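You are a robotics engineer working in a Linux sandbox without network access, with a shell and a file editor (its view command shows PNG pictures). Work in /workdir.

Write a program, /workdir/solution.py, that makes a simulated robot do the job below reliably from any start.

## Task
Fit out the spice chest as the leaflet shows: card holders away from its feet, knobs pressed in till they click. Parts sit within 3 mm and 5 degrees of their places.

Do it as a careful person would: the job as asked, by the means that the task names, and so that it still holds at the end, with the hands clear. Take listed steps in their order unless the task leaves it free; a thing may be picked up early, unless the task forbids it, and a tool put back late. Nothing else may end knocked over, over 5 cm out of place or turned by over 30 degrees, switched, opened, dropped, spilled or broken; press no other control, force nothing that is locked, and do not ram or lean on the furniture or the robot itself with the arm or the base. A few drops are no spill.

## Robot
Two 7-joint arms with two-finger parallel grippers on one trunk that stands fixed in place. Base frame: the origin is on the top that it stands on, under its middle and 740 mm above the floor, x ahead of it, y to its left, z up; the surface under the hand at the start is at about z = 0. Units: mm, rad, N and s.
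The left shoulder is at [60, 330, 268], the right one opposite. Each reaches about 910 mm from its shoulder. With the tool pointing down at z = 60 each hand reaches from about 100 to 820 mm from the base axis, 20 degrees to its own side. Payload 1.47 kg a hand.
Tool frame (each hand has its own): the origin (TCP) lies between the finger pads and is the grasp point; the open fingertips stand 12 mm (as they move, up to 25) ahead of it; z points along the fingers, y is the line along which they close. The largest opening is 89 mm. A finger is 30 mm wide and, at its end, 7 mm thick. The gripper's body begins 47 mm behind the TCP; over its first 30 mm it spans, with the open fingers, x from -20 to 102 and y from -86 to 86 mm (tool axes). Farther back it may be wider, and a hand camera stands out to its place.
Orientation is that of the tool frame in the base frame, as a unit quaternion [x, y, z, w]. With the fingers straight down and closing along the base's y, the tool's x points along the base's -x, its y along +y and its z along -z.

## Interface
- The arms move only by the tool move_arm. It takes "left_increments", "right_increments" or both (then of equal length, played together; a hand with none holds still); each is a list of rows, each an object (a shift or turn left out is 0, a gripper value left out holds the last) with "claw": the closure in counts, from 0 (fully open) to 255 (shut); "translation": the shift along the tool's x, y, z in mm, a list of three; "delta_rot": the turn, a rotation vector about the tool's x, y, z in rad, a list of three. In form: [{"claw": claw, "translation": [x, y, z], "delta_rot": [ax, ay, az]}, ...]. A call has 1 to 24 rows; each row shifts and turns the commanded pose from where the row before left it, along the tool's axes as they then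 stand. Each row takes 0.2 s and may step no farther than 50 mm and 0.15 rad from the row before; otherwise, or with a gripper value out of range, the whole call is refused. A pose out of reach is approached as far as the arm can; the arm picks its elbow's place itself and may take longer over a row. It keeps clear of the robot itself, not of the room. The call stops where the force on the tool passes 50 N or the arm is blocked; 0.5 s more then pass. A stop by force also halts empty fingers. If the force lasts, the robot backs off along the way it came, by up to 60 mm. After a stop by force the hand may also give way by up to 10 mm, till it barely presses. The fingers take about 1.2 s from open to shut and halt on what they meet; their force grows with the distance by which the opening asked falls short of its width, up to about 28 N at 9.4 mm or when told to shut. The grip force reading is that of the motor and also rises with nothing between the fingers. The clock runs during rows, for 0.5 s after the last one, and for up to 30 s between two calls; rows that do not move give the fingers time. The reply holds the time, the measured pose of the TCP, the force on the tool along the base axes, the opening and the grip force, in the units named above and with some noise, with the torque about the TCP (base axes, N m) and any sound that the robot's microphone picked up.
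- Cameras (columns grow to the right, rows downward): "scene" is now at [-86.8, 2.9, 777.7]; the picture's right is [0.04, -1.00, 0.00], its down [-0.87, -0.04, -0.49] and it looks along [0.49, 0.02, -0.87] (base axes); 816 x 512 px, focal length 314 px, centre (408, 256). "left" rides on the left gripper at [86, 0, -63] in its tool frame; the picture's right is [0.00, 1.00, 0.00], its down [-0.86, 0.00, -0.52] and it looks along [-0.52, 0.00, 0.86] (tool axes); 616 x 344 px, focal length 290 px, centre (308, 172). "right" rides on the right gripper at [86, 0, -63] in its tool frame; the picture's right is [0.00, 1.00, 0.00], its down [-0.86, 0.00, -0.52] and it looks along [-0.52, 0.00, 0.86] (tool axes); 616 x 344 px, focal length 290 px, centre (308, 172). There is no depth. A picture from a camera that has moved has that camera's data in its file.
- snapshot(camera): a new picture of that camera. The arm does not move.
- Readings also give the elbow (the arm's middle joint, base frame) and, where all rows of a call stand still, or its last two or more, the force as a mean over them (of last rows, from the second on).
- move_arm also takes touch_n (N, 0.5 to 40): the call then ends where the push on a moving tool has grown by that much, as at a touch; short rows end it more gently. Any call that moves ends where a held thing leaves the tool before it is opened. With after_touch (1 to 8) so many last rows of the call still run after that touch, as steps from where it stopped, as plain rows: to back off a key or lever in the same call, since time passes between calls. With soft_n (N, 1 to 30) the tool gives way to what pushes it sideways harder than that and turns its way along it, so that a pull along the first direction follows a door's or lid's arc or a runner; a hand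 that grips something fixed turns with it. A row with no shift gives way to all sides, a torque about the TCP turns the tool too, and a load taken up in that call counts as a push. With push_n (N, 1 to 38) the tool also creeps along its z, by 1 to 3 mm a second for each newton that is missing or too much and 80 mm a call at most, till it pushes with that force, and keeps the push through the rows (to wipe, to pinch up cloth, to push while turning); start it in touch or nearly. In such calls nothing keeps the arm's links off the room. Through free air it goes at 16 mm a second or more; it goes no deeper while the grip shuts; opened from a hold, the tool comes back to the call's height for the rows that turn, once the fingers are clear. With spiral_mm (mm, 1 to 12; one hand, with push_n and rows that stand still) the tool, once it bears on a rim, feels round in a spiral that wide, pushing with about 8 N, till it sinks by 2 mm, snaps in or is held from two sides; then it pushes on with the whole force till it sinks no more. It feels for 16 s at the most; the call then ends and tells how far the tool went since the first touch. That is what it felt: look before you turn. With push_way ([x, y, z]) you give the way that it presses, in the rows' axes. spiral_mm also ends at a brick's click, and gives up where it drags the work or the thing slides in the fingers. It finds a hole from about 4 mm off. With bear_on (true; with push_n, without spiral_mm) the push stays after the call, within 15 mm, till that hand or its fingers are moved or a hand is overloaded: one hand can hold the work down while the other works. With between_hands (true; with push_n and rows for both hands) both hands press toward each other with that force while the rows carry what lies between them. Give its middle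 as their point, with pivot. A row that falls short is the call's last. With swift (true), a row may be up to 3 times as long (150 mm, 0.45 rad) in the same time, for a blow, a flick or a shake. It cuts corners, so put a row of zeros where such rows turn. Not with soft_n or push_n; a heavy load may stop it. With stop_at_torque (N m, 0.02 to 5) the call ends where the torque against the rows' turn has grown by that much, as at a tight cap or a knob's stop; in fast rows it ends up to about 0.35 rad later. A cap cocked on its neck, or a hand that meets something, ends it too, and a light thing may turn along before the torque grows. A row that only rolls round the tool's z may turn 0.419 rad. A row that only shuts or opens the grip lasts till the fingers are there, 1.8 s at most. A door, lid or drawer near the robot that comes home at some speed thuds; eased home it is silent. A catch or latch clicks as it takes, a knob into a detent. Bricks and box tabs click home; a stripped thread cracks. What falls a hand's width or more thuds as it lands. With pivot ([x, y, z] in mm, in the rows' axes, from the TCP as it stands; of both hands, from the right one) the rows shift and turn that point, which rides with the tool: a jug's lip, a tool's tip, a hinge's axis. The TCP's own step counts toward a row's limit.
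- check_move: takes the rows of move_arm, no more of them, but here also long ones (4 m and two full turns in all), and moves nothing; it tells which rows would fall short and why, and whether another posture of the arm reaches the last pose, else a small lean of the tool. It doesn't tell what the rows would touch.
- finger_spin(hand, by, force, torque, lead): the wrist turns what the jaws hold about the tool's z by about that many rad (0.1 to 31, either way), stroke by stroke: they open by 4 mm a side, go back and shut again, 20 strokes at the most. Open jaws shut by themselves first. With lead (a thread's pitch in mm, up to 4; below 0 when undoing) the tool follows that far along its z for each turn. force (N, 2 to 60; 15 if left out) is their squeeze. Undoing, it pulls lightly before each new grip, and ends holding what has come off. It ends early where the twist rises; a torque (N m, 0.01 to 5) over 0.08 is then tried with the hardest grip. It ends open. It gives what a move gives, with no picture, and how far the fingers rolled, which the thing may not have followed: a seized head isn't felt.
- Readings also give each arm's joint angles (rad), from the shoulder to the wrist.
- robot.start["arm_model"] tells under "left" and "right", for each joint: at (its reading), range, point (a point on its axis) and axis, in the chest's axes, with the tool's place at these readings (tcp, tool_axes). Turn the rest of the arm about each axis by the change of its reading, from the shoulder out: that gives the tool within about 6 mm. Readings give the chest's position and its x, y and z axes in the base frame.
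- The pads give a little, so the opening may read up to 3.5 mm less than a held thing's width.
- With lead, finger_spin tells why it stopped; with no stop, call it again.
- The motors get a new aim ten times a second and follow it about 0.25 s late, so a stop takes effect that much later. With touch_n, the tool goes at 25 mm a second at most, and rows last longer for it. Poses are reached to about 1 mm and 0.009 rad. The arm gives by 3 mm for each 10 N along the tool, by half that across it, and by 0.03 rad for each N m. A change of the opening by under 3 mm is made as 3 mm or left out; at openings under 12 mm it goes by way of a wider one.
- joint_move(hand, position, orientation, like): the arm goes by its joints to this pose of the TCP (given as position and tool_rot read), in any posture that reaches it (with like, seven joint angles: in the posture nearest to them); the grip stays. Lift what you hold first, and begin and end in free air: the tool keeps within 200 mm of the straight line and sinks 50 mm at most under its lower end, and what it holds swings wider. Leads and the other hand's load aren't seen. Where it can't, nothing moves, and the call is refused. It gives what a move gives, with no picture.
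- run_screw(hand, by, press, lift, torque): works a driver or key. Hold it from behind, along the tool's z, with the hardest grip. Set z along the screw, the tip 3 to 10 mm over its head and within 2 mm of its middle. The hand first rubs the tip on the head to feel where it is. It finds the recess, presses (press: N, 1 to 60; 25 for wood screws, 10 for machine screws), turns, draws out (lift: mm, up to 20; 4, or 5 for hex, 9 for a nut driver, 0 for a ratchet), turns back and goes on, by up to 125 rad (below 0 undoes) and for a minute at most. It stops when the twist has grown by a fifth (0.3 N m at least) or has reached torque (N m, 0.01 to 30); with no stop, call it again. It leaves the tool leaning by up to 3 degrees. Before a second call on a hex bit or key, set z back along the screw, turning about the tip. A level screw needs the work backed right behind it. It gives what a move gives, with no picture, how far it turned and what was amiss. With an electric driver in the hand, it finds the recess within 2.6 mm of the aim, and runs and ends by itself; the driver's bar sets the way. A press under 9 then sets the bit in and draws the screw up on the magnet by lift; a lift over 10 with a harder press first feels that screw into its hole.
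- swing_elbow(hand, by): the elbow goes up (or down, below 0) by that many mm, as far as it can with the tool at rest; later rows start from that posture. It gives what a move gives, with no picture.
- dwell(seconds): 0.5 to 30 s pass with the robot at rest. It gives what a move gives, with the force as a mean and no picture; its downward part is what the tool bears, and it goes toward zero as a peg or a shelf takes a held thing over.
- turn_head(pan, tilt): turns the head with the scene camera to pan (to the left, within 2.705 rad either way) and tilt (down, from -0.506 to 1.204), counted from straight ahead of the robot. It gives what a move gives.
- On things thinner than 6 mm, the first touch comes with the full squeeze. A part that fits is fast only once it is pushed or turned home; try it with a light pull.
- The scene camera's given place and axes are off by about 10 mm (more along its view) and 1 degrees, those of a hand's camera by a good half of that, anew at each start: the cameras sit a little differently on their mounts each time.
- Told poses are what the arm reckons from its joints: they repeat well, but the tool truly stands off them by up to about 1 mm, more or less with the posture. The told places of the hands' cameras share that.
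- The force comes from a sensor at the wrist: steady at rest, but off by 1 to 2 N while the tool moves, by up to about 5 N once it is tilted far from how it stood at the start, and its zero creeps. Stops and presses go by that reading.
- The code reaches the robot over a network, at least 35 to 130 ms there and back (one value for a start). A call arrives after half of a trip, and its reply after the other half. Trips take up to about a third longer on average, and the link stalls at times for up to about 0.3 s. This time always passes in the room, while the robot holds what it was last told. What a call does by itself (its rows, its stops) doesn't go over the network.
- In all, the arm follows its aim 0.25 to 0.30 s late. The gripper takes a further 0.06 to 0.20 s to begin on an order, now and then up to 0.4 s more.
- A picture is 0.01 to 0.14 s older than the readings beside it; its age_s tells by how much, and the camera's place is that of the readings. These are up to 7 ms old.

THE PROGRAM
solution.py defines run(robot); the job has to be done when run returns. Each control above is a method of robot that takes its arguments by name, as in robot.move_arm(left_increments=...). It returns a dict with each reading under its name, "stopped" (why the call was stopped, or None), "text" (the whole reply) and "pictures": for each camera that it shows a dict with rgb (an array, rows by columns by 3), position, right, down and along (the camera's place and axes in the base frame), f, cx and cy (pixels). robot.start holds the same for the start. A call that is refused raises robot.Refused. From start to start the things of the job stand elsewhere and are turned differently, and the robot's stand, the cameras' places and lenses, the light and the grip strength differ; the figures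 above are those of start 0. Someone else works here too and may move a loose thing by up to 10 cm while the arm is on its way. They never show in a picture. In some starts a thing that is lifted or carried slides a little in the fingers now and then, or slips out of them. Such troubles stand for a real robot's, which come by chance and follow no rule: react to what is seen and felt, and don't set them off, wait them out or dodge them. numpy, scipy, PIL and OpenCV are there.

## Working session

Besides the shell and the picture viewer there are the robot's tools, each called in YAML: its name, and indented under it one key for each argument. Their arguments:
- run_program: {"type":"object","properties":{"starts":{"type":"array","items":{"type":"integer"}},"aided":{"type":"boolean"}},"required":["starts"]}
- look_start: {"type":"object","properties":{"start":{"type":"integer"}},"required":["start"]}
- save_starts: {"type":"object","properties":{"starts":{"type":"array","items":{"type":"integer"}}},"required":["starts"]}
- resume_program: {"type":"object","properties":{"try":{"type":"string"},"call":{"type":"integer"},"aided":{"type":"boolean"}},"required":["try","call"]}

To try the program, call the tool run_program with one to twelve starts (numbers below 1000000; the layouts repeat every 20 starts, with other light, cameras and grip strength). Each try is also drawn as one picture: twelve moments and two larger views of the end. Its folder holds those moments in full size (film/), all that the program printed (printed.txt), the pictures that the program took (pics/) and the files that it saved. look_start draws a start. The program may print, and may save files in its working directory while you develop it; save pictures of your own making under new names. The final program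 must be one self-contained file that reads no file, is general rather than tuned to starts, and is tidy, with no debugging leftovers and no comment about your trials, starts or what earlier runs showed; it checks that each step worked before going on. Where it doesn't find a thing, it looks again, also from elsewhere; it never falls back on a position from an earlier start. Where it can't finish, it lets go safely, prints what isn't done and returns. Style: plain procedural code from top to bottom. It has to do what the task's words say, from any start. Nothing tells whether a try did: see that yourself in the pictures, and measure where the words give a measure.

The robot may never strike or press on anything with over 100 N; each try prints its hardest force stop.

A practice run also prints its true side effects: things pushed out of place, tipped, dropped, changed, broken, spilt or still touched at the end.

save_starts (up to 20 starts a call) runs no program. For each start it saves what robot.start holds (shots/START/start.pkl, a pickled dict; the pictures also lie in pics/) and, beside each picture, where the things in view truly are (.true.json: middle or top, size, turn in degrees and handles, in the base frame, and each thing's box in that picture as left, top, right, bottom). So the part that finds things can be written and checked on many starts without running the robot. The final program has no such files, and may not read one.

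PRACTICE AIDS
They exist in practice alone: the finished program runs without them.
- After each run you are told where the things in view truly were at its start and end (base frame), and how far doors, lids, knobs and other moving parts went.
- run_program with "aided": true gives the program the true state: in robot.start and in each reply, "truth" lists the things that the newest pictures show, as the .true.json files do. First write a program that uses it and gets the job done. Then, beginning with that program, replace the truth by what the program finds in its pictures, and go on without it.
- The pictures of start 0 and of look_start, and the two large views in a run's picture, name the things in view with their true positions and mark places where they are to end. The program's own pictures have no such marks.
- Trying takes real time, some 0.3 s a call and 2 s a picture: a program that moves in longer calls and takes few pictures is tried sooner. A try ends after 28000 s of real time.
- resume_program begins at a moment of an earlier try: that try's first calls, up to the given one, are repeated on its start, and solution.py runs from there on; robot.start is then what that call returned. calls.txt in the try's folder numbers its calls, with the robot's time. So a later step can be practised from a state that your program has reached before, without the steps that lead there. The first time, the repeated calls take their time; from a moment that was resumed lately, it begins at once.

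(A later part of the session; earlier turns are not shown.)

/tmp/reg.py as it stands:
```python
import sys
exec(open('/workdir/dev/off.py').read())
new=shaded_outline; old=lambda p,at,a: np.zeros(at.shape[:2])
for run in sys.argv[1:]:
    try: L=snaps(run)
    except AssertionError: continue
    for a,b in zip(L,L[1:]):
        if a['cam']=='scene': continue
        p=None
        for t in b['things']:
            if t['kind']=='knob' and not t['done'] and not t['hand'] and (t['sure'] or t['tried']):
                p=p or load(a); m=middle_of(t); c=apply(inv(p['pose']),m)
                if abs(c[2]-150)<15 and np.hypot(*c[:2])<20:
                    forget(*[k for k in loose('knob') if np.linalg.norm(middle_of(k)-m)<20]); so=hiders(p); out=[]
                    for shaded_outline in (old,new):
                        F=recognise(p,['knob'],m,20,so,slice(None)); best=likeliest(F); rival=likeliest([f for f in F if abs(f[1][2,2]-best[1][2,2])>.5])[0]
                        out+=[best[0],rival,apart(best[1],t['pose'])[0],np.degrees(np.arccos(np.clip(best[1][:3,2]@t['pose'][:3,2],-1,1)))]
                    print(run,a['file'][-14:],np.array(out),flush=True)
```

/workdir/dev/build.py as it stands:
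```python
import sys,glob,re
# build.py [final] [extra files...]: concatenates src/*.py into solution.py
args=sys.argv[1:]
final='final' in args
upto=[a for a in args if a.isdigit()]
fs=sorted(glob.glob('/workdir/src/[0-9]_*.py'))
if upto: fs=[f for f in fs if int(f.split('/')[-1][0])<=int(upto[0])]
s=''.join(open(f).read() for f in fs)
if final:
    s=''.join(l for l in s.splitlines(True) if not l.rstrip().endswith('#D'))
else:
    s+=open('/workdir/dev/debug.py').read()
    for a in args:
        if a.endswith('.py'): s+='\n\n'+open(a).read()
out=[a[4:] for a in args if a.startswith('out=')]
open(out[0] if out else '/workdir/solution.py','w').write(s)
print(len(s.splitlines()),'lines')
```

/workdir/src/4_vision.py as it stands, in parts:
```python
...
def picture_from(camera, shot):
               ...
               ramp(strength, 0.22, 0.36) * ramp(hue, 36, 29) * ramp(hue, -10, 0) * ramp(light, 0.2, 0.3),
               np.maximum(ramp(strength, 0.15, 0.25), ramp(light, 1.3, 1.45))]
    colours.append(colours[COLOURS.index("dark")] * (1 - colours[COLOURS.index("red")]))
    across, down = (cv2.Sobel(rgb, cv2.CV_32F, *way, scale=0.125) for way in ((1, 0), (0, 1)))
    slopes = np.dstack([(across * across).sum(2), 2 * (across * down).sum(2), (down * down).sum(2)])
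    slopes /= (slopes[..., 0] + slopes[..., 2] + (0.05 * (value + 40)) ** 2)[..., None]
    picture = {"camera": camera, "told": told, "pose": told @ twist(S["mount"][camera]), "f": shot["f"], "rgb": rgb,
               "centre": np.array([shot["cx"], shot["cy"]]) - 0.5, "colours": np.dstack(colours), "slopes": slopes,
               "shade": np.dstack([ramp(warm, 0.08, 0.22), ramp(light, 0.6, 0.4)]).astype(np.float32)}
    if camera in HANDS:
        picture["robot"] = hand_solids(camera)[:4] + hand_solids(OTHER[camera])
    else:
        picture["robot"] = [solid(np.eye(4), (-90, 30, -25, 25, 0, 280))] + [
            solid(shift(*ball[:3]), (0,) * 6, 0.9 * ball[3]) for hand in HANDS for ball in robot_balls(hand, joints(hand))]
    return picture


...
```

View /workdir/runs/050_start2009/film.png

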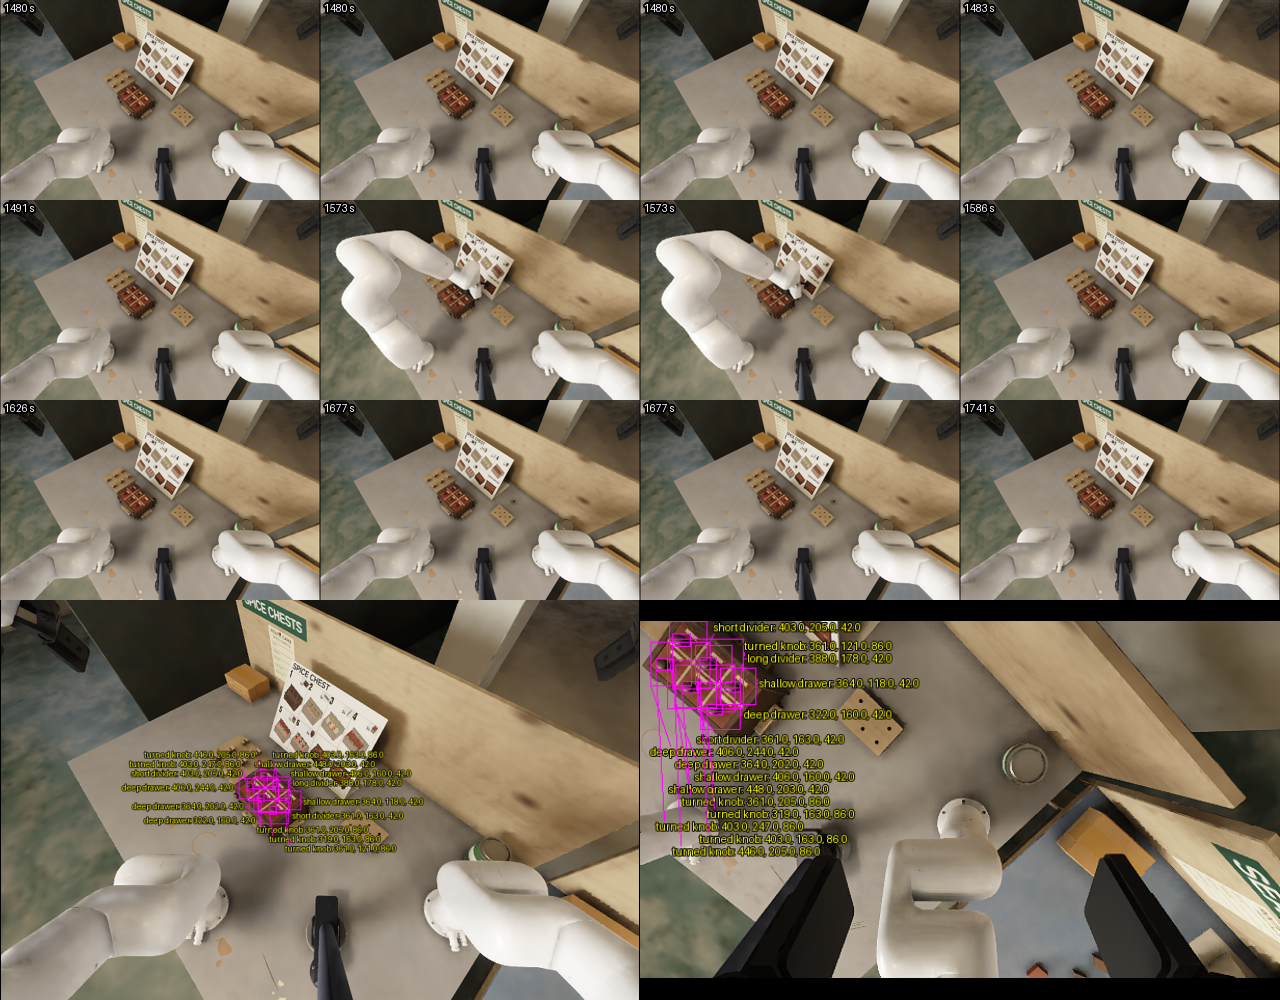

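```bash
cd /workdir; pkill -f reg.py; sed -i 's/ramp(light, 0.6, 0.4)/ramp(light, 0.5, 0.33)/' src/4_vision.py; python3 /tmp/i9.py O &
cd /workdir; sed -e "s/if a\['cam'\]=='scene': continue/if a['cam']=='scene' or not any(k in a['file'] for k in ('212\/pics\/648','218\/pics\/630','203\/pics\/519','208\/pics\/843','208\/pics\/882','204\/pics\/493','200\/pics\/586','201\/pics\/455','205\/pics\/527','206\/pics\/670')): continue/" /tmp/reg.py > /tmp/reg2.py; python3 /tmp/reg2.py 043_start212 043_start218 043_start203 046_start208 043_start204 043_start200 043_start201 043_start205 043_start206; wait
```

```text
043_start212 s/648_left.png [0.83 0.76 0.02 0.02 0.84 0.79 0.02 0.02]
O 2 true 0.65 best 0.69 [75.66 96.79  6.85] [-0.97 -0.05  0.24] false [0.45 0.4  0.4  0.57]
O 4 true 0.66 best 0.61 [69.32 95.95 22.  ] [-0.  0. -1.] false [0.44 0.42 0.4  0.41]
043_start218 /630_right.png [0.78 0.73 3.86 8.03 0.78 0.74 1.08 1.59]
O 5 true 0.80 best 0.78 [56.73 96.75  6.85] [0.97 0.05 0.24] false [0.45 0.51 0.4  0.4 ]
043_start203 s/519_left.png [ 0.75  0.7   1.39 13.91  0.85  0.76  0.03  0.37]
046_start208 s/843_left.png [0.78 0.67 0.83 3.15 0.79 0.67 0.83 3.15]
O 6 true 0.71 best 0.69 [56.78 94.53  6.85] [0.97 0.08 0.24] false [0.4  0.43 0.4  0.4 ]
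046_start208 /882_right.png [0.85 0.65 0.17 0.69 0.85 0.65 0.17 0.69]
O 7 true 0.67 best 0.68 [57.08 97.06  6.85] [ 0.97 -0.07  0.24] false [0.4  0.42 0.4  0.4 ]
043_start204 s/493_left.png [0.83 0.68 0.01 0.12 0.87 0.78 0.01 0.12]
O 8 true 0.71 best 0.79 [62.48 95.07 20.49] [ 0.55  0.08 -0.83] false [0.4  0.41 0.41 0.42]
043_start200 /586_right.png [0.81 0.67 0.   0.03 0.88 0.78 0.01 0.04]
O 890_right true 0.71 best 0.65 [56.07 97.76  6.85] [ 0.96 -0.13  0.24] false [0.46 0.4  0.4  0.4 ]
043_start201 s/455_left.png [0.84 0.7  0.01 0.05 0.89 0.81 0.01 0.05]
O 892_right true 0.58 best 0.69 [ 57.24 101.54   6.85] [ 0.88 -0.42  0.24] false [0.43 0.4  0.41 0.42]
043_start205 s/527_left.png [0.86 0.74 0.01 0.01 0.9  0.81 0.01 0.  ]
O 897_left true 0.70 best 0.73 [56.04 96.94  6.85] [0.97 0.06 0.24] false [0.51 0.42 0.4  0.51]
043_start206 /670_right.png [0.82 0.69 0.   0.05 0.87 0.71 0.01 0.01]
```

```bash
cd /workdir; python3 dev/build.py final; python3 -m py_compile solution.py && echo ok; python3 -m pyflakes solution.py 2>&1 | head; diff dev/final_047.py solution.py; grep -n "log(\|#D\|open(\|pickle" solution.py; cp solution.py dev/final_051.py; cp -r src /tmp/src_051; pgrep -f reg.py
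```

```text
2044 lines
ok
python3.13: No module named pyflakes
648c648,649
<                "centre": np.array([shot["cx"], shot["cy"]]) - 0.5, "colours": np.dstack(colours), "slopes": slopes}
---
>                "centre": np.array([shot["cx"], shot["cy"]]) - 0.5, "colours": np.dstack(colours), "slopes": slopes,
>                "shade": np.dstack([ramp(warm, 0.08, 0.22), ramp(light, 0.5, 0.33)]).astype(np.float32)}
796a798,803
> def shaded_outline(picture, at, across):
>     """In deep shadow a knob's outline shows only as a step from warm to grey. Tells how clear that is at each point."""
>     inner, outer = sample(picture["shade"], at - across), sample(picture["shade"], at + across)
>     return (inner[..., 0] - outer[..., 0]) * outer[..., 1]
> 
> 
808a816,817
>             if kind == "knob" and shows.any():
>                 match = np.maximum(match, shaded_outline(picture, at, np.c_[x, y] * max(350 / seen[2, 3], 1.5)))
1592c1601
<     A divider that cannot go straight to a goal gets no such place: it has to change hands.
---
>     A divider that cannot go straight to a goal gets no such place: it has to change hands. Gives None if no grip will do.
1624c1633
<         raise Trouble(f"no way to handle the {kind} where it lies")
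---
>         return None
1671a1681,1702
> def roll_out(thing):
>     """Lays the shut fingertips on a knob that has no room round it for a grip, and rolls it toward the open."""
>     ways = np.array(turns(shift(*middle_of(thing)), range(0, 360, 15)))
>     way = ways[clearance(carried(ways, np.array([(20, 0, 0, 0.0)])), obstacles("left", thing)[1:]).argmax()]
>     stroke, options = shift(*22 * way[:3, 0]), []
>     for ahead, lean in itertools.product((-6, 0, 3, 6, 9), (0, 10, 20)):
>         tools = np.array([way @ shift(ahead, 0, KNOB[:, 1].max()) @ turn("y", lean) @ turn("z", yaw) @ DOWN @ shift(z=-tip_reach(0))
>                           for yaw in (0, 180, 90, 270)])
>         for hand in HANDS:
>             costs = sum(hold_costs(hand, T, np.zeros(4), obstacles(hand, thing), CARRY) for T in (tools, stroke @ tools))
>             options += zip(costs + (ahead + lean) / 4 + [0, 0, 4, 4], [hand] * 4, tools)
>     cost, hand, top = min(options, key=lambda option: option[0])
>     if not np.isfinite(cost):
>         raise Trouble("no way to get at the knob where it lies")
>     go(hand, backed(top, CARRY))
>     set_fingers(hand, 0)
>     stopped = glide(hand, backed(top, 80)) or glide(hand, backed(top, 7), pace=5, touch_n=5)
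>     if not stopped and glide(hand, raised(top, -4), pace=1.01, touch_n=2.5):
>         pressed = raised(S["aim"][hand], -2)
>         glide(hand, pressed, stroke @ pressed, pace=2, touch_n=15)
> 
> 
1954c1985,1990
<     hand, how, pose, in_chest = plan(thing, goals)
---
>     chosen = plan(thing, goals)
>     if not chosen:
>         if thing["kind"] == "knob":
>             roll_out(thing)
>         raise Trouble(f"the {thing['kind']} lay where the fingers could not grip it")
>     hand, how, pose, in_chest = chosen
630:    warm, yellow = np.log((rgb[..., 0] + 4) / (rgb[..., 1] + 4)), np.log((rgb[..., 1] + 4) / (rgb[..., 2] + 4))
1083:        light = sample(np.log(picture["rgb"].mean(2) + 10), at)
1398:    change = ramp(np.abs(np.log((picture["rgb"] + 10) / (before["rgb"] + 10))).max(2), 0.1, 0.25)
```

run_program:
  starts: [3001,3002,3004,3006,3007,3009,3010,3013,3014,3017,3018,3019]

```text
start 3001: the program ran to its end; ended at 1195 s after 733 calls; force stops 0; side effects: none; picture: runs/051_start3001/film.png
truly, at the start (base frame, mm): long divider middle [714.0, 297.0, 43.0], turned -135.0 degrees; short divider middle [622.0, 389.0, 43.0], turned -135.0 degrees; short divider middle [668.0, 343.0, 43.0], turned -135.0 degrees; deep drawer middle [127.0, -109.0, 37.0], turned -43.0 degrees; deep drawer middle [241.0, 14.0, 37.0], turned 21.0 degrees; deep drawer middle [237.0, -280.0, 37.0], turned -150.0 degrees; shallow drawer middle [333.0, 49.0, 37.0], turned 177.0 degrees; shallow drawer middle [305.0, -40.0, 37.0], turned -132.0 degrees; shallow drawer middle [257.0, 206.0, 37.0], turned -143.0 degrees; turned knob middle [466.0, -12.0, 8.0], turned 2.0 degrees; turned knob middle [403.0, -205.0, 8.0], turned -87.0 degrees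; turned knob middle [388.0, -240.0, 8.0], turned 65.0 degrees; turned knob middle [283.0, -111.0, 8.0], turned 160.0 degrees; turned knob middle [473.0, 21.0, 8.0], turned -91.0 degrees; turned knob middle [308.0, -206.0, 8.0], turned -44.0 degrees; spice chest middle [451.0, 185.0, 42.0], turned -135.0 degrees
truly, at the end (base frame, mm): long divider middle [458.0, 178.0, 42.0], turned 45.0 degrees; short divider middle [474.0, 205.0, 42.0], turned -45.0 degrees; short divider middle [432.0, 163.0, 42.0], turned -45.0 degrees; deep drawer middle [435.0, 202.0, 42.0], turned -135.0 degrees; deep drawer middle [392.0, 160.0, 42.0], turned -135.0 degrees; deep drawer middle [477.0, 244.0, 42.0], turned -135.0 degrees; shallow drawer middle [519.0, 202.0, 42.0], turned -135.0 degrees; shallow drawer middle [477.0, 160.0, 42.0], turned -135.0 degrees; shallow drawer middle [435.0, 118.0, 42.0], turned -135.0 degrees; turned knob middle [516.0, 204.0, 86.0], turned 60.0 degrees; turned knob middle [474.0, 162.0, 86.0], turned 123.0 degrees; turned knob middle [432.0, 121.0, 86.0], turned 123.0 degrees; turned knob middle [390.0, 163.0, 86.0], turned -150.0 degrees; turned knob middle [474.0, 247.0, 86.0], turned 150.0 degrees; turned knob middle [432.0, 205.0, 86.0], turned 91.0 degrees
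The chest is fitted out.

start 3002: the program ran to its end; ended at 1568 s after 892 calls; force stops 0; side effects: none; picture: runs/051_start3002/film.png
truly, at the start (base frame, mm): long divider middle [135.0, 145.0, 43.0], turned 0.0 degrees; short divider middle [135.0, 15.0, 43.0], turned 0.0 degrees; short divider middle [135.0, 80.0, 43.0], turned 0.0 degrees; deep drawer middle [526.0, -139.0, 37.0], turned -158.0 degrees; deep drawer middle [599.0, -30.0, 37.0], turned 88.0 degrees; deep drawer middle [847.0, 216.0, 37.0], turned -87.0 degrees; shallow drawer middle [683.0, 316.0, 37.0], turned 11.0 degrees; shallow drawer middle [785.0, -86.0, 37.0], turned -4.0 degrees; shallow drawer middle [760.0, 16.0, 37.0], turned 133.0 degrees; turned knob middle [390.0, 167.0, 8.0], turned -86.0 degrees; turned knob middle [561.0, 186.0, 8.0], turned 169.0 degrees; turned knob middle [762.0, 163.0, 8.0], turned 18.0 degrees; turned knob middle [291.0, 198.0, 8.0], turned 153.0 degrees; turned knob middle [677.0, 126.0, 8.0], turned 66.0 degrees; turned knob middle [842.0, 124.0, 8.0], turned 84.0 degrees; leaflet middle [394.0, 341.0, 133.0], turned 2.0 degrees
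truly, at the end (base frame, mm): long divider middle [400.0, 48.0, 42.0], turned 0.0 degrees; short divider middle [430.0, 40.0, 42.0], turned 90.0 degrees; short divider middle [370.0, 40.0, 42.0], turned 90.0 degrees; deep drawer middle [400.0, 14.0, 42.0], turned 0.0 degrees; deep drawer middle [341.0, 14.0, 42.0], turned 0.0 degrees; deep drawer middle [460.0, 14.0, 42.0], turned 0.0 degrees; shallow drawer middle [460.0, 74.0, 42.0], turned 0.0 degrees; shallow drawer middle [400.0, 74.0, 42.0], turned 0.0 degrees; shallow drawer middle [340.0, 74.0, 42.0], turned 0.0 degrees; turned knob middle [341.0, 10.0, 86.0], turned 162.0 degrees; turned knob middle [340.0, 70.0, 86.0], turned -104.0 degrees; turned knob middle [460.0, 70.0, 86.0], turned -107.0 degrees; turned knob middle [400.0, 70.0, 86.0], turned -47.0 degrees; turned knob middle [460.0, 10.0, 86.0], turned -134.0 degrees; turned knob middle [400.0, 10.0, 86.0], turned -15.0 degrees
Trying again: the short divider slipped out of the fingers.
Trying again: the shallow drawer is no longer where it was.
Trying again: the fingers did not get hold of the knob.
The chest is fitted out.

start 3004: the program ran to its end; ended at 1657 s after 991 calls; force stops 0; side effects: none; picture: runs/051_start3004/film.png
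truly, at the start (base frame, mm): long divider middle [714.0, 297.0, 43.0], turned -135.0 degrees; short divider middle [622.0, 389.0, 43.0], turned -135.0 degrees; short divider middle [668.0, 343.0, 43.0], turned -135.0 degrees; deep drawer middle [236.0, 37.0, 37.0], turned 92.0 degrees; deep drawer middle [407.0, -255.0, 37.0], turned 117.0 degrees; deep drawer middle [153.0, -132.0, 37.0], turned 50.0 degrees; shallow drawer middle [393.0, 6.0, 37.0], turned -113.0 degrees; shallow drawer middle [321.0, 76.0, 37.0], turned -42.0 degrees; shallow drawer middle [267.0, 261.0, 37.0], turned -58.0 degrees; turned knob middle [317.0, -251.0, 8.0], turned 27.0 degrees; turned knob middle [192.0, -19.0, 8.0], turned 52.0 degrees; turned knob middle [478.0, -145.0, 8.0], turned -121.0 degrees; turned knob middle [268.0, -179.0, 8.0], turned -29.0 degrees; turned knob middle [290.0, -126.0, 8.0], turned -57.0 degrees; turned knob middle [237.0, -63.0, 8.0], turned 121.0 degrees; spice chest middle [451.0, 185.0, 42.0], turned -135.0 degrees
truly, at the end (base frame, mm): long divider middle [459.0, 179.0, 42.0], turned -135.0 degrees; short divider middle [474.0, 206.0, 42.0], turned -45.0 degrees; short divider middle [431.0, 163.0, 42.0], turned -45.0 degrees; deep drawer middle [477.0, 245.0, 42.0], turned -135.0 degrees; deep drawer middle [435.0, 203.0, 42.0], turned -135.0 degrees; deep drawer middle [392.0, 160.0, 42.0], turned -135.0 degrees; shallow drawer middle [434.0, 118.0, 42.0], turned -135.0 degrees; shallow drawer middle [519.0, 202.0, 42.0], turned -135.0 degrees; shallow drawer middle [476.0, 160.0, 42.0], turned -135.0 degrees; turned knob middle [473.0, 163.0, 86.0], turned 121.0 degrees; turned knob middle [431.0, 121.0, 86.0], turned 60.0 degrees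; turned knob middle [474.0, 248.0, 86.0], turned -180.0 degrees; turned knob middle [432.0, 206.0, 86.0], turned 30.0 degrees; turned knob middle [389.0, 163.0, 86.0], turned 92.0 degrees; turned knob middle [517.0, 205.0, 86.0], turned 162.0 degrees
Trying again: the short divider slipped out of the fingers.
Trying again: the deep drawer slipped out of the fingers.
Trying again: the deep drawer is no longer where it was.
Trying again: the shallow drawer slipped out of the fingers.
Trying again: the shallow drawer is no longer where it was.
Trying again: the shallow drawer is no longer where it was.
Trying again: the knob has slid too far in the fingers.
The chest is fitted out.

start 3006: the program ran to its end; ended at 1434 s after 859 calls; force stops 0; side effects: none; picture: runs/051_start3006/film.png
truly, at the start (base frame, mm): long divider middle [345.0, 565.0, 43.0], turned -90.0 degrees; short divider middle [280.0, 565.0, 43.0], turned -90.0 degrees; deep drawer middle [289.0, 107.0, 37.0], turned -88.0 degrees; deep drawer middle [92.0, 107.0, 37.0], turned -68.0 degrees; deep drawer middle [144.0, -179.0, 37.0], turned -131.0 degrees; shallow drawer middle [388.0, 357.0, 37.0], turned 94.0 degrees; shallow drawer middle [218.0, 25.0, 37.0], turned -73.0 degrees; shallow drawer middle [420.0, -162.0, 37.0], turned -132.0 degrees; turned knob middle [416.0, -17.0, 25.0], turned -74.0 degrees; turned knob middle [113.0, 200.0, 8.0], turned 115.0 degrees; turned knob middle [386.0, 106.0, 8.0], turned 148.0 degrees; turned knob middle [436.0, -81.0, 8.0], turned -67.0 degrees; turned knob middle [505.0, 52.0, 8.0], turned -22.0 degrees; turned knob middle [355.0, 168.0, 8.0], turned 64.0 degrees; leaflet middle [537.0, 357.0, 133.0], turned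 -91.0 degrees; spice chest middle [238.0, 300.0, 42.0], turned -90.0 degrees
truly, at the end (base frame, mm): long divider middle [248.0, 300.0, 42.0], turned 90.0 degrees; short divider middle [240.0, 330.0, 42.0], turned 0.0 degrees; short divider middle [240.0, 270.0, 42.0], turned 0.0 degrees; deep drawer middle [214.0, 240.0, 42.0], turned -90.0 degrees; deep drawer middle [215.0, 360.0, 42.0], turned -90.0 degrees; deep drawer middle [215.0, 300.0, 42.0], turned -90.0 degrees; shallow drawer middle [275.0, 300.0, 42.0], turned -90.0 degrees; shallow drawer middle [274.0, 240.0, 42.0], turned -90.0 degrees; shallow drawer middle [274.0, 359.0, 42.0], turned -90.0 degrees; turned knob middle [211.0, 360.0, 86.0], turned 87.0 degrees; turned knob middle [271.0, 300.0, 86.0], turned -75.0 degrees; turned knob middle [270.0, 240.0, 86.0], turned -78.0 degrees; turned knob middle [210.0, 240.0, 86.0], turned -44.0 degrees; turned knob middle [270.0, 359.0, 86.0], turned -18.0 degrees; turned knob middle [211.0, 300.0, 86.0], turned -75.0 degrees
Trying again: the deep drawer is no longer where it was.
Trying again: the knob has slid too far in the fingers.
The chest is fitted out.

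start 3007: the program ran to its end; ended at 1414 s after 863 calls; force stops 0; side effects: none; picture: runs/051_start3007/film.png
truly, at the start (base frame, mm): long divider middle [135.0, 145.0, 43.0], turned 0.0 degrees; short divider middle [135.0, 15.0, 43.0], turned 0.0 degrees; short divider middle [135.0, 80.0, 43.0], turned 0.0 degrees; deep drawer middle [586.0, 8.0, 37.0], turned 25.0 degrees; deep drawer middle [568.0, -146.0, 37.0], turned -157.0 degrees; deep drawer middle [832.0, -85.0, 37.0], turned -62.0 degrees; shallow drawer middle [677.0, 332.0, 37.0], turned 7.0 degrees; shallow drawer middle [565.0, 110.0, 37.0], turned 105.0 degrees; shallow drawer middle [716.0, 8.0, 37.0], turned -33.0 degrees; turned knob middle [514.0, -74.0, 8.0], turned -71.0 degrees; turned knob middle [811.0, 203.0, 8.0], turned -140.0 degrees; turned knob middle [763.0, 246.0, 8.0], turned 78.0 degrees; turned knob middle [649.0, 105.0, 8.0], turned -65.0 degrees; turned knob middle [826.0, 159.0, 8.0], turned 103.0 degrees; turned knob middle [538.0, 187.0, 8.0], turned 175.0 degrees; leaflet middle [360.0, 326.0, 133.0], turned -2.0 degrees
truly, at the end (base frame, mm): long divider middle [400.0, 48.0, 42.0], turned 0.0 degrees; short divider middle [370.0, 40.0, 42.0], turned 90.0 degrees; short divider middle [429.0, 40.0, 42.0], turned 90.0 degrees; deep drawer middle [400.0, 14.0, 42.0], turned 0.0 degrees; deep drawer middle [340.0, 15.0, 42.0], turned 0.0 degrees; deep drawer middle [460.0, 14.0, 42.0], turned 0.0 degrees; shallow drawer middle [460.0, 74.0, 42.0], turned -1.0 degrees; shallow drawer middle [400.0, 74.0, 42.0], turned 0.0 degrees; shallow drawer middle [340.0, 74.0, 42.0], turned 0.0 degrees; turned knob middle [400.0,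 70.0, 86.0], turned 167.0 degrees; turned knob middle [460.0, 70.0, 86.0], turned -76.0 degrees; turned knob middle [340.0, 11.0, 86.0], turned -165.0 degrees; turned knob middle [400.0, 10.0, 86.0], turned -15.0 degrees; turned knob middle [460.0, 10.0, 86.0], turned -165.0 degrees; turned knob middle [340.0, 70.0, 86.0], turned -104.0 degrees
Trying again: the deep drawer slipped out of the fingers.
The chest is fitted out.

start 3009: the program ran to its end; ended at 1240 s after 766 calls; force stops 0; side effects: none; picture: runs/051_start3009/film.png
truly, at the start (base frame, mm): long divider middle [643.0, 297.0, 43.0], turned -135.0 degrees; short divider middle [551.0, 389.0, 43.0], turned -135.0 degrees; short divider middle [597.0, 343.0, 43.0], turned -135.0 degrees; deep drawer middle [209.0, 236.0, 37.0], turned -77.0 degrees; deep drawer middle [182.0, 116.0, 37.0], turned 5.0 degrees; deep drawer middle [110.0, -206.0, 37.0], turned -45.0 degrees; shallow drawer middle [498.0, 122.0, 37.0], turned -31.0 degrees; shallow drawer middle [120.0, -2.0, 37.0], turned 17.0 degrees; shallow drawer middle [407.0, -293.0, 37.0], turned 156.0 degrees; turned knob middle [292.0, 0.0, 8.0], turned -136.0 degrees; turned knob middle [331.0, 52.0, 8.0], turned 176.0 degrees; turned knob middle [84.0, -101.0, 8.0], turned -164.0 degrees; turned knob middle [172.0, -45.0, 8.0], turned -16.0 degrees; turned knob middle [338.0, -170.0, 8.0], turned -172.0 degrees; turned knob middle [447.0, 80.0, 8.0], turned 37.0 degrees; leaflet middle [629.0, 21.0, 133.0], turned -136.0 degrees
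truly, at the end (base frame, mm): long divider middle [388.0, 178.0, 42.0], turned -135.0 degrees; short divider middle [361.0, 163.0, 42.0], turned -45.0 degrees; short divider middle [404.0, 205.0, 42.0], turned -45.0 degrees; deep drawer middle [406.0, 244.0, 42.0], turned -135.0 degrees; deep drawer middle [322.0, 160.0, 42.0], turned -135.0 degrees; deep drawer middle [364.0, 202.0, 42.0], turned -135.0 degrees; shallow drawer middle [448.0, 202.0, 42.0], turned -135.0 degrees; shallow drawer middle [364.0, 118.0, 42.0], turned -135.0 degrees; shallow drawer middle [407.0, 160.0, 42.0], turned -135.0 degrees; turned knob middle [404.0, 163.0, 86.0], turned 150.0 degrees; turned knob middle [319.0, 163.0, 86.0], turned -149.0 degrees; turned knob middle [403.0, 247.0, 86.0], turned 62.0 degrees; turned knob middle [361.0, 205.0, 86.0], turned 32.0 degrees; turned knob middle [361.0, 121.0, 86.0], turned -117.0 degrees; turned knob middle [446.0, 205.0, 86.0], turned 30.0 degrees
Trying again: the short divider slipped out of the fingers.
The chest is fitted out.

start 3010: the program ran to its end; ended at 2371 s after 1144 calls; force stops 0; side effects: none; picture: runs/051_start3010/film.png
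truly, at the start (base frame, mm): long divider middle [135.0, 145.0, 43.0], turned 0.0 degrees; short divider middle [135.0, 15.0, 43.0], turned 0.0 degrees; short divider middle [135.0, 80.0, 43.0], turned 0.0 degrees; deep drawer middle [497.0, -134.0, 37.0], turned 77.0 degrees; deep drawer middle [689.0, -83.0, 37.0], turned -22.0 degrees; deep drawer middle [791.0, -50.0, 37.0], turned -18.0 degrees; shallow drawer middle [765.0, 320.0, 37.0], turned 17.0 degrees; shallow drawer middle [725.0, 102.0, 37.0], turned -107.0 degrees; shallow drawer middle [815.0, 96.0, 37.0], turned -87.0 degrees; turned knob middle [668.0, 113.0, 8.0], turned 142.0 degrees; turned knob middle [672.0, 256.0, 8.0], turned 57.0 degrees; turned knob middle [356.0, 153.0, 8.0], turned 175.0 degrees; turned knob middle [614.0, 5.0, 8.0], turned 18.0 degrees; turned knob middle [589.0, 155.0, 8.0], turned 104.0 degrees; leaflet middle [360.0, 316.0, 133.0], turned 0.0 degrees; spice chest middle [400.0, 38.0, 42.0], turned 0.0 degrees
truly, at the end (base frame, mm): long divider middle [400.0, 48.0, 42.0], turned 0.0 degrees; short divider middle [370.0, 40.0, 42.0], turned 90.0 degrees; short divider middle [430.0, 40.0, 42.0], turned 90.0 degrees; deep drawer middle [340.0, 14.0, 42.0], turned 0.0 degrees; deep drawer middle [400.0, 14.0, 42.0], turned 0.0 degrees; deep drawer middle [460.0, 14.0, 42.0], turned 0.0 degrees; shallow drawer middle [400.0, 74.0, 42.0], turned 0.0 degrees; shallow drawer middle [340.0, 74.0, 42.0], turned 0.0 degrees; shallow drawer middle [460.0, 74.0, 42.0], turned 0.0 degrees; turned knob middle [400.0, 10.0, 86.0], turned 164.0 degrees; turned knob middle [460.0, 70.0, 86.0], turned -77.0 degrees; turned knob middle [400.0, 70.0, 86.0], turned -135.0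 degrees; turned knob middle [460.0, 10.0, 86.0], turned -45.0 degrees; turned knob middle [340.0, 70.0, 86.0], turned -102.0 degrees; turned knob middle [340.0, 10.0, 86.0], turned -166.0 degrees
Trying again: the deep drawer slipped out of the fingers.
Trying again: the shallow drawer slipped out of the fingers.
Trying again: the shallow drawer slipped out of the fingers.
Trying again: the shallow drawer slipped out of the fingers.
Trying again: the shallow drawer slipped out of the fingers.
The chest is fitted out.

start 3013: the program ran to its end; ended at 1250 s after 782 calls; force stops 0; side effects: none; picture: runs/051_start3013/film.png
truly, at the start (base frame, mm): long divider middle [714.0, 297.0, 43.0], turned -135.0 degrees; short divider middle [622.0, 389.0, 43.0], turned -135.0 degrees; short divider middle [668.0, 343.0, 43.0], turned -135.0 degrees; deep drawer middle [301.0, 79.0, 37.0], turned -131.0 degrees; deep drawer middle [247.0, 18.0, 37.0], turned -136.0 degrees; deep drawer middle [120.0, 7.0, 37.0], turned -127.0 degrees; shallow drawer middle [236.0, 207.0, 37.0], turned -46.0 degrees; shallow drawer middle [302.0, -52.0, 37.0], turned -135.0 degrees; shallow drawer middle [374.0, -275.0, 37.0], turned -54.0 degrees; turned knob middle [213.0, -140.0, 8.0], turned -40.0 degrees; turned knob middle [465.0, -173.0, 8.0], turned -108.0 degrees; turned knob middle [417.0, -31.0, 8.0], turned -144.0 degrees; turned knob middle [344.0, -20.0, 8.0], turned -39.0 degrees; turned knob middle [277.0, -103.0, 8.0], turned -45.0 degrees; turned knob middle [366.0, 43.0, 8.0], turned -49.0 degrees; spice chest middle [451.0, 185.0, 42.0], turned -135.0 degrees
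truly, at the end (base frame, mm): long divider middle [458.0, 179.0, 42.0], turned -135.0 degrees; short divider middle [474.0, 206.0, 42.0], turned -45.0 degrees; short divider middle [432.0, 163.0, 42.0], turned -45.0 degrees; deep drawer middle [477.0, 246.0, 42.0], turned -135.0 degrees; deep drawer middle [434.0, 202.0, 42.0], turned -135.0 degrees; deep drawer middle [393.0, 160.0, 42.0], turned -135.0 degrees; shallow drawer middle [435.0, 118.0, 42.0], turned -135.0 degrees; shallow drawer middle [519.0, 202.0, 42.0], turned -135.0 degrees; shallow drawer middle [477.0, 160.0, 42.0], turned -135.0 degrees; turned knob middle [516.0, 205.0, 86.0], turned -148.0 degrees; turned knob middle [433.0, 121.0, 86.0], turned 180.0 degrees; turned knob middle [390.0, 163.0, 86.0], turned -150.0 degrees; turned knob middle [474.0, 248.0, 86.0], turned 62.0 degrees; turned knob middle [475.0, 163.0, 86.0], turned 59.0 degrees; turned knob middle [432.0, 205.0, 86.0], turned 30.0 degrees
Trying again: the knob has slid too far in the fingers.
The chest is fitted out.

start 3014: the program ran to its end; ended at 1280 s after 718 calls; force stops 0; side effects: none; picture: runs/051_start3014/film.png
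truly, at the start (base frame, mm): long divider middle [714.0, 297.0, 43.0], turned -135.0 degrees; short divider middle [622.0, 389.0, 43.0], turned -135.0 degrees; short divider middle [668.0, 343.0, 43.0], turned -135.0 degrees; deep drawer middle [305.0, 55.0, 37.0], turned -132.0 degrees; deep drawer middle [240.0, 142.0, 37.0], turned 150.0 degrees; deep drawer middle [209.0, -102.0, 37.0], turned 148.0 degrees; shallow drawer middle [424.0, -19.0, 37.0], turned -115.0 degrees; shallow drawer middle [415.0, -283.0, 37.0], turned 25.0 degrees; shallow drawer middle [298.0, -60.0, 37.0], turned 75.0 degrees; turned knob middle [254.0, -9.0, 8.0], turned -177.0 degrees; turned knob middle [210.0, 19.0, 8.0], turned 125.0 degrees; turned knob middle [496.0, 73.0, 8.0], turned -27.0 degrees; turned knob middle [340.0, -202.0, 8.0], turned -92.0 degrees; turned knob middle [346.0, -254.0, 8.0], turned 27.0 degrees; turned knob middle [276.0, -147.0, 8.0], turned 30.0 degrees; spice chest middle [451.0, 185.0, 42.0], turned -135.0 degrees
truly, at the end (base frame, mm): long divider middle [458.0, 178.0, 42.0], turned -135.0 degrees; short divider middle [474.0, 205.0, 42.0], turned -45.0 degrees; short divider middle [432.0, 163.0, 42.0], turned -45.0 degrees; deep drawer middle [392.0, 160.0, 42.0], turned -135.0 degrees; deep drawer middle [477.0, 244.0, 42.0], turned -135.0 degrees; deep drawer middle [434.0, 202.0, 42.0], turned -135.0 degrees; shallow drawer middle [519.0, 202.0, 42.0], turned -135.0 degrees; shallow drawer middle [477.0, 160.0, 42.0], turned -135.0 degrees; shallow drawer middle [434.0, 118.0, 42.0], turned -135.0 degrees; turned knob middle [431.0, 205.0, 86.0], turned -180.0 degrees; turned knob middle [474.0, 162.0, 86.0], turned 59.0 degrees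; turned knob middle [431.0, 121.0, 86.0], turned 119.0 degrees; turned knob middle [517.0, 205.0, 86.0], turned 30.0 degrees; turned knob middle [474.0, 247.0, 86.0], turned 150.0 degrees; turned knob middle [389.0, 162.0, 86.0], turned 61.0 degrees
Trying again: the deep drawer is no longer where it was.
The chest is fitted out.

start 3017: the program ran to its end; ended at 1373 s after 789 calls; force stops 0; side effects: none; picture: runs/051_start3017/film.png
truly, at the start (base frame, mm): long divider middle [135.0, 145.0, 43.0], turned 0.0 degrees; short divider middle [135.0, 15.0, 43.0], turned 0.0 degrees; short divider middle [135.0, 80.0, 43.0], turned 0.0 degrees; deep drawer middle [606.0, -143.0, 37.0], turned -78.0 degrees; deep drawer middle [623.0, -36.0, 37.0], turned 10.0 degrees; deep drawer middle [823.0, 234.0, 37.0], turned 137.0 degrees; shallow drawer middle [592.0, 110.0, 37.0], turned -99.0 degrees; shallow drawer middle [664.0, 367.0, 37.0], turned 158.0 degrees; shallow drawer middle [675.0, 102.0, 37.0], turned -150.0 degrees; turned knob middle [641.0, 292.0, 8.0], turned -17.0 degrees; turned knob middle [798.0, 90.0, 8.0], turned -44.0 degrees; turned knob middle [692.0, -47.0, 8.0], turned 57.0 degrees; turned knob middle [742.0, 105.0, 8.0], turned 99.0 degrees; turned knob middle [770.0, 16.0, 8.0], turned 3.0 degrees; turned knob middle [517.0, 152.0, 8.0], turned 16.0 degrees; leaflet middle [373.0, 336.0, 133.0], turned 8.0 degrees
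truly, at the end (base frame, mm): long divider middle [401.0, 48.0, 42.0], turned 0.0 degrees; short divider middle [371.0, 40.0, 42.0], turned 90.0 degrees; short divider middle [430.0, 40.0, 42.0], turned 90.0 degrees; deep drawer middle [340.0, 15.0, 42.0], turned 0.0 degrees; deep drawer middle [401.0, 14.0, 42.0], turned 0.0 degrees; deep drawer middle [460.0, 14.0, 42.0], turned 0.0 degrees; shallow drawer middle [341.0, 75.0, 42.0], turned 0.0 degrees; shallow drawer middle [461.0, 74.0, 42.0], turned 0.0 degrees; shallow drawer middle [400.0, 74.0, 42.0], turned 0.0 degrees; turned knob middle [460.0, 10.0, 86.0], turned -106.0 degrees; turned knob middle [461.0, 70.0, 86.0], turned -76.0 degrees; turned knob middle [341.0, 71.0, 86.0], turned 165.0 degrees; turned knob middle [400.0, 70.0, 86.0], turned -135.0 degrees; turned knob middle [340.0, 11.0, 86.0], turned -134.0 degrees; turned knob middle [401.0, 10.0, 86.0], turned 45.0 degrees
The chest is fitted out.

start 3018: the program ran to its end; ended at 1419 s after 751 calls; force stops 0; side effects: none; picture: runs/051_start3018/film.png
truly, at the start (base frame, mm): long divider middle [714.0, 297.0, 43.0], turned -135.0 degrees; short divider middle [622.0, 389.0, 43.0], turned -135.0 degrees; short divider middle [668.0, 343.0, 43.0], turned -135.0 degrees; deep drawer middle [199.0, 43.0, 37.0], turned -144.0 degrees; deep drawer middle [321.0, 68.0, 37.0], turned 161.0 degrees; deep drawer middle [154.0, -32.0, 37.0], turned -123.0 degrees; shallow drawer middle [305.0, -37.0, 37.0], turned -59.0 degrees; shallow drawer middle [434.0, -224.0, 37.0], turned -31.0 degrees; shallow drawer middle [243.0, -102.0, 37.0], turned -51.0 degrees; turned knob middle [300.0, -247.0, 8.0],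 turned -136.0 degrees; turned knob middle [250.0, 109.0, 8.0], turned -101.0 degrees; turned knob middle [280.0, 167.0, 8.0], turned -145.0 degrees; turned knob middle [591.0, 169.0, 8.0], turned 5.0 degrees; turned knob middle [556.0, 117.0, 8.0], turned 149.0 degrees; turned knob middle [142.0, -148.0, 8.0], turned -156.0 degrees; spice chest middle [451.0, 185.0, 42.0], turned -135.0 degrees
truly, at the end (base frame, mm): long divider middle [458.0, 178.0, 42.0], turned -135.0 degrees; short divider middle [474.0, 205.0, 42.0], turned -45.0 degrees; short divider middle [432.0, 163.0, 42.0], turned -45.0 degrees; deep drawer middle [434.0, 202.0, 42.0], turned -135.0 degrees; deep drawer middle [477.0, 244.0, 42.0], turned -135.0 degrees; deep drawer middle [392.0, 160.0, 42.0], turned -135.0 degrees; shallow drawer middle [520.0, 202.0, 42.0], turned -135.0 degrees; shallow drawer middle [435.0, 118.0, 42.0], turned -135.0 degrees; shallow drawer middle [477.0, 160.0, 42.0], turned -135.0 degrees; turned knob middle [390.0, 163.0, 86.0], turned 151.0 degrees; turned knob middle [474.0, 247.0, 86.0], turned 30.0 degrees; turned knob middle [517.0, 205.0, 86.0], turned 175.0 degrees; turned knob middle [432.0, 120.0, 86.0], turned 120.0 degrees; turned knob middle [432.0, 205.0, 86.0], turned 30.0 degrees; turned knob middle [474.0, 163.0, 86.0], turned 60.0 degrees
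Trying again: the shallow drawer is no longer where it was.
The chest is fitted out.

start 3019: the program ran to its end; ended at 1104 s after 655 calls; force stops 0; side effects: none; picture: runs/051_start3019/film.png
truly, at the start (base frame, mm): long divider middle [714.0, 297.0, 43.0], turned -135.0 degrees; short divider middle [622.0, 389.0, 43.0], turned -135.0 degrees; short divider middle [668.0, 343.0, 43.0], turned -135.0 degrees; deep drawer middle [180.0, 249.0, 37.0], turned 164.0 degrees; deep drawer middle [196.0, 3.0, 37.0], turned -59.0 degrees; deep drawer middle [95.0, -138.0, 37.0], turned -32.0 degrees; shallow drawer middle [618.0, 162.0, 37.0], turned 58.0 degrees; shallow drawer middle [402.0, 12.0, 37.0], turned -121.0 degrees; shallow drawer middle [247.0, -100.0, 37.0], turned 160.0 degrees; turned knob middle [298.0, 43.0, 8.0], turned 65.0 degrees; turned knob middle [287.0, -227.0, 8.0], turned -166.0 degrees; turned knob middle [379.0, -239.0, 8.0], turned 11.0 degrees; turned knob middle [282.0, 182.0, 8.0], turned 149.0 degrees; turned knob middle [337.0, -50.0, 8.0], turned -65.0 degrees; turned knob middle [313.0, -196.0, 8.0], turned -97.0 degrees; spice chest middle [451.0, 185.0, 42.0], turned -135.0 degrees
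truly, at the end (base frame, mm): long divider middle [459.0, 178.0, 42.0], turned -135.0 degrees; short divider middle [474.0, 205.0, 42.0], turned -45.0 degrees; short divider middle [432.0, 163.0, 42.0], turned -45.0 degrees; deep drawer middle [393.0, 160.0, 42.0], turned -135.0 degrees; deep drawer middle [477.0, 244.0, 42.0], turned -135.0 degrees; deep drawer middle [435.0, 202.0, 42.0], turned -135.0 degrees; shallow drawer middle [435.0, 118.0, 42.0], turned -135.0 degrees; shallow drawer middle [477.0, 160.0, 42.0], turned -135.0 degrees; shallow drawer middle [520.0, 201.0, 42.0], turned -135.0 degrees; turned knob middle [432.0, 205.0, 86.0], turned 149.0 degrees; turned knob middle [517.0, 204.0, 86.0], turned -179.0 degrees; turned knob middle [432.0, 121.0, 86.0], turned 120.0 degrees; turned knob middle [390.0, 163.0, 86.0], turned 120.0 degrees; turned knob middle [474.0, 247.0, 86.0], turned 60.0 degrees; turned knob middle [474.0, 163.0, 86.0], turned 126.0 degrees
The chest is fitted out.
```

```bash
cd /workdir; python3 - <<'E'
s=open('/tmp/m.py').read()
i,j=s.index('D={'),s.index('G=[')
D='''D={
3001:((451,185,-135),"458 178 45 474 205 -45 432 163 -45 435 202 -135 392 160 -135 477 244 -135 519 202 -135 477 160 -135 435 118 -135","516 204 474 162 432 121 390 163 474 247 432 205"),
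3002:((400,38,0),"400 48 0 430 40 90 370 40 90 400 14 0 341 14 0 460 14 0 460 74 0 400 74 0 340 74 0","341 10 340 70 460 70 400 70 460 10 400 10"),
3004:((451,185,-135),"459 179 -135 474 206 -45 431 163 -45 477 245 -135 435 203 -135 392 160 -135 434 118 -135 519 202 -135 476 160 -135","473 163 431 121 474 248 432 206 389 163 517 205"),
3006:((238,300,-90),"248 300 90 240 330 0 240 270 0 214 240 -90 215 360 -90 215 300 -90 275 300 -90 274 240 -90 274 359 -90","211 360 271 300 270 240 210 240 270 359 211 300"),
3007:((400,38,0),"400 48 0 370 40 90 429 40 90 400 14 0 340 15 0 460 14 0 460 74 -1 400 74 0 340 74 0","400 70 460 70 340 11 400 10 460 10 340 70"),
3009:((380,185,-135),"388 178 -135 361 163 -45 404 205 -45 406 244 -135 322 160 -135 364 202 -135 448 202 -135 364 118 -135 407 160 -135","404 163 319 163 403 247 361 205 361 121 446 205"),
3010:((400,38,0),"400 48 0 370 40 90 430 40 90 340 14 0 400 14 0 460 14 0 400 74 0 340 74 0 460 74 0","400 10 460 70 400 70 460 10 340 70 340 10"),
3013:((451,185,-135),"458 179 -135 474 206 -45 432 163 -45 477 246 -135 434 202 -135 393 160 -135 435 118 -135 519 202 -135 477 160 -135","516 205 433 121 390 163 474 248 475 163 432 205"),
3014:((451,185,-135),"458 178 -135 474 205 -45 432 163 -45 392 160 -135 477 244 -135 434 202 -135 519 202 -135 477 160 -135 434 118 -135","431 205 474 162 431 121 517 205 474 247 389 162"),
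3017:((400,38,0),"401 48 0 371 40 90 430 40 90 340 15 0 401 14 0 460 14 0 341 75 0 461 74 0 400 74 0","460 10 461 70 341 71 400 70 340 11 401 10"),
3018:((451,185,-135),"458 178 -135 474 205 -45 432 163 -45 434 202 -135 477 244 -135 392 160 -135 520 202 -135 435 118 -135 477 160 -135","390 163 474 247 517 205 432 120 432 205 474 163"),
3019:((451,185,-135),"459 178 -135 474 205 -45 432 163 -45 393 160 -135 477 244 -135 435 202 -135 435 118 -135 477 160 -135 520 201 -135","432 205 517 204 432 121 390 163 474 247 474 163")}
'''
exec((s[:i]+D+s[j:]).replace('047','051'))
E
cat runs/051_start*/printed.txt | sort | uniq -c | sort -rn; cmp solution.py dev/final_051.py && cmp solution.py runs/051_start3001/solution.py && echo "solution.py is the tested file"; grep -n "#" solution.py | grep -iv "^[0-9]*:# ---" | grep -i "start\|run \|trial\|tried"
```

```text
3001 every place filled worst 1.4 mm, 0 deg
3002 every place filled worst 1.0 mm, 0 deg
3004 every place filled worst 1.4 mm, 0 deg
3006 every place filled worst 1.0 mm, 0 deg
3007 every place filled worst 1.0 mm, 1 deg
3009 every place filled worst 1.6 mm, 0 deg
3010 every place filled worst 0.0 mm, 0 deg
3013 every place filled worst 2.1 mm, 0 deg
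3014 every place filled worst 1.1 mm, 0 deg
3017 every place filled worst 1.4 mm, 0 deg
3018 every place filled worst 1.4 mm, 0 deg
3019 every place filled worst 1.5 mm, 0 deg
     12 The chest is fitted out.
      5 Trying again: the shallow drawer slipped out of the fingers.
      4 Trying again: the shallow drawer is no longer where it was.
      3 Trying again: the short divider slipped out of the fingers.
      3 Trying again: the knob has slid too far in the fingers.
      3 Trying again: the deep drawer slipped out of the fingers.
      3 Trying again: the deep drawer is no longer where it was.
      1 Trying again: the fingers did not get hold of the knob.
solution.py is the tested file
```

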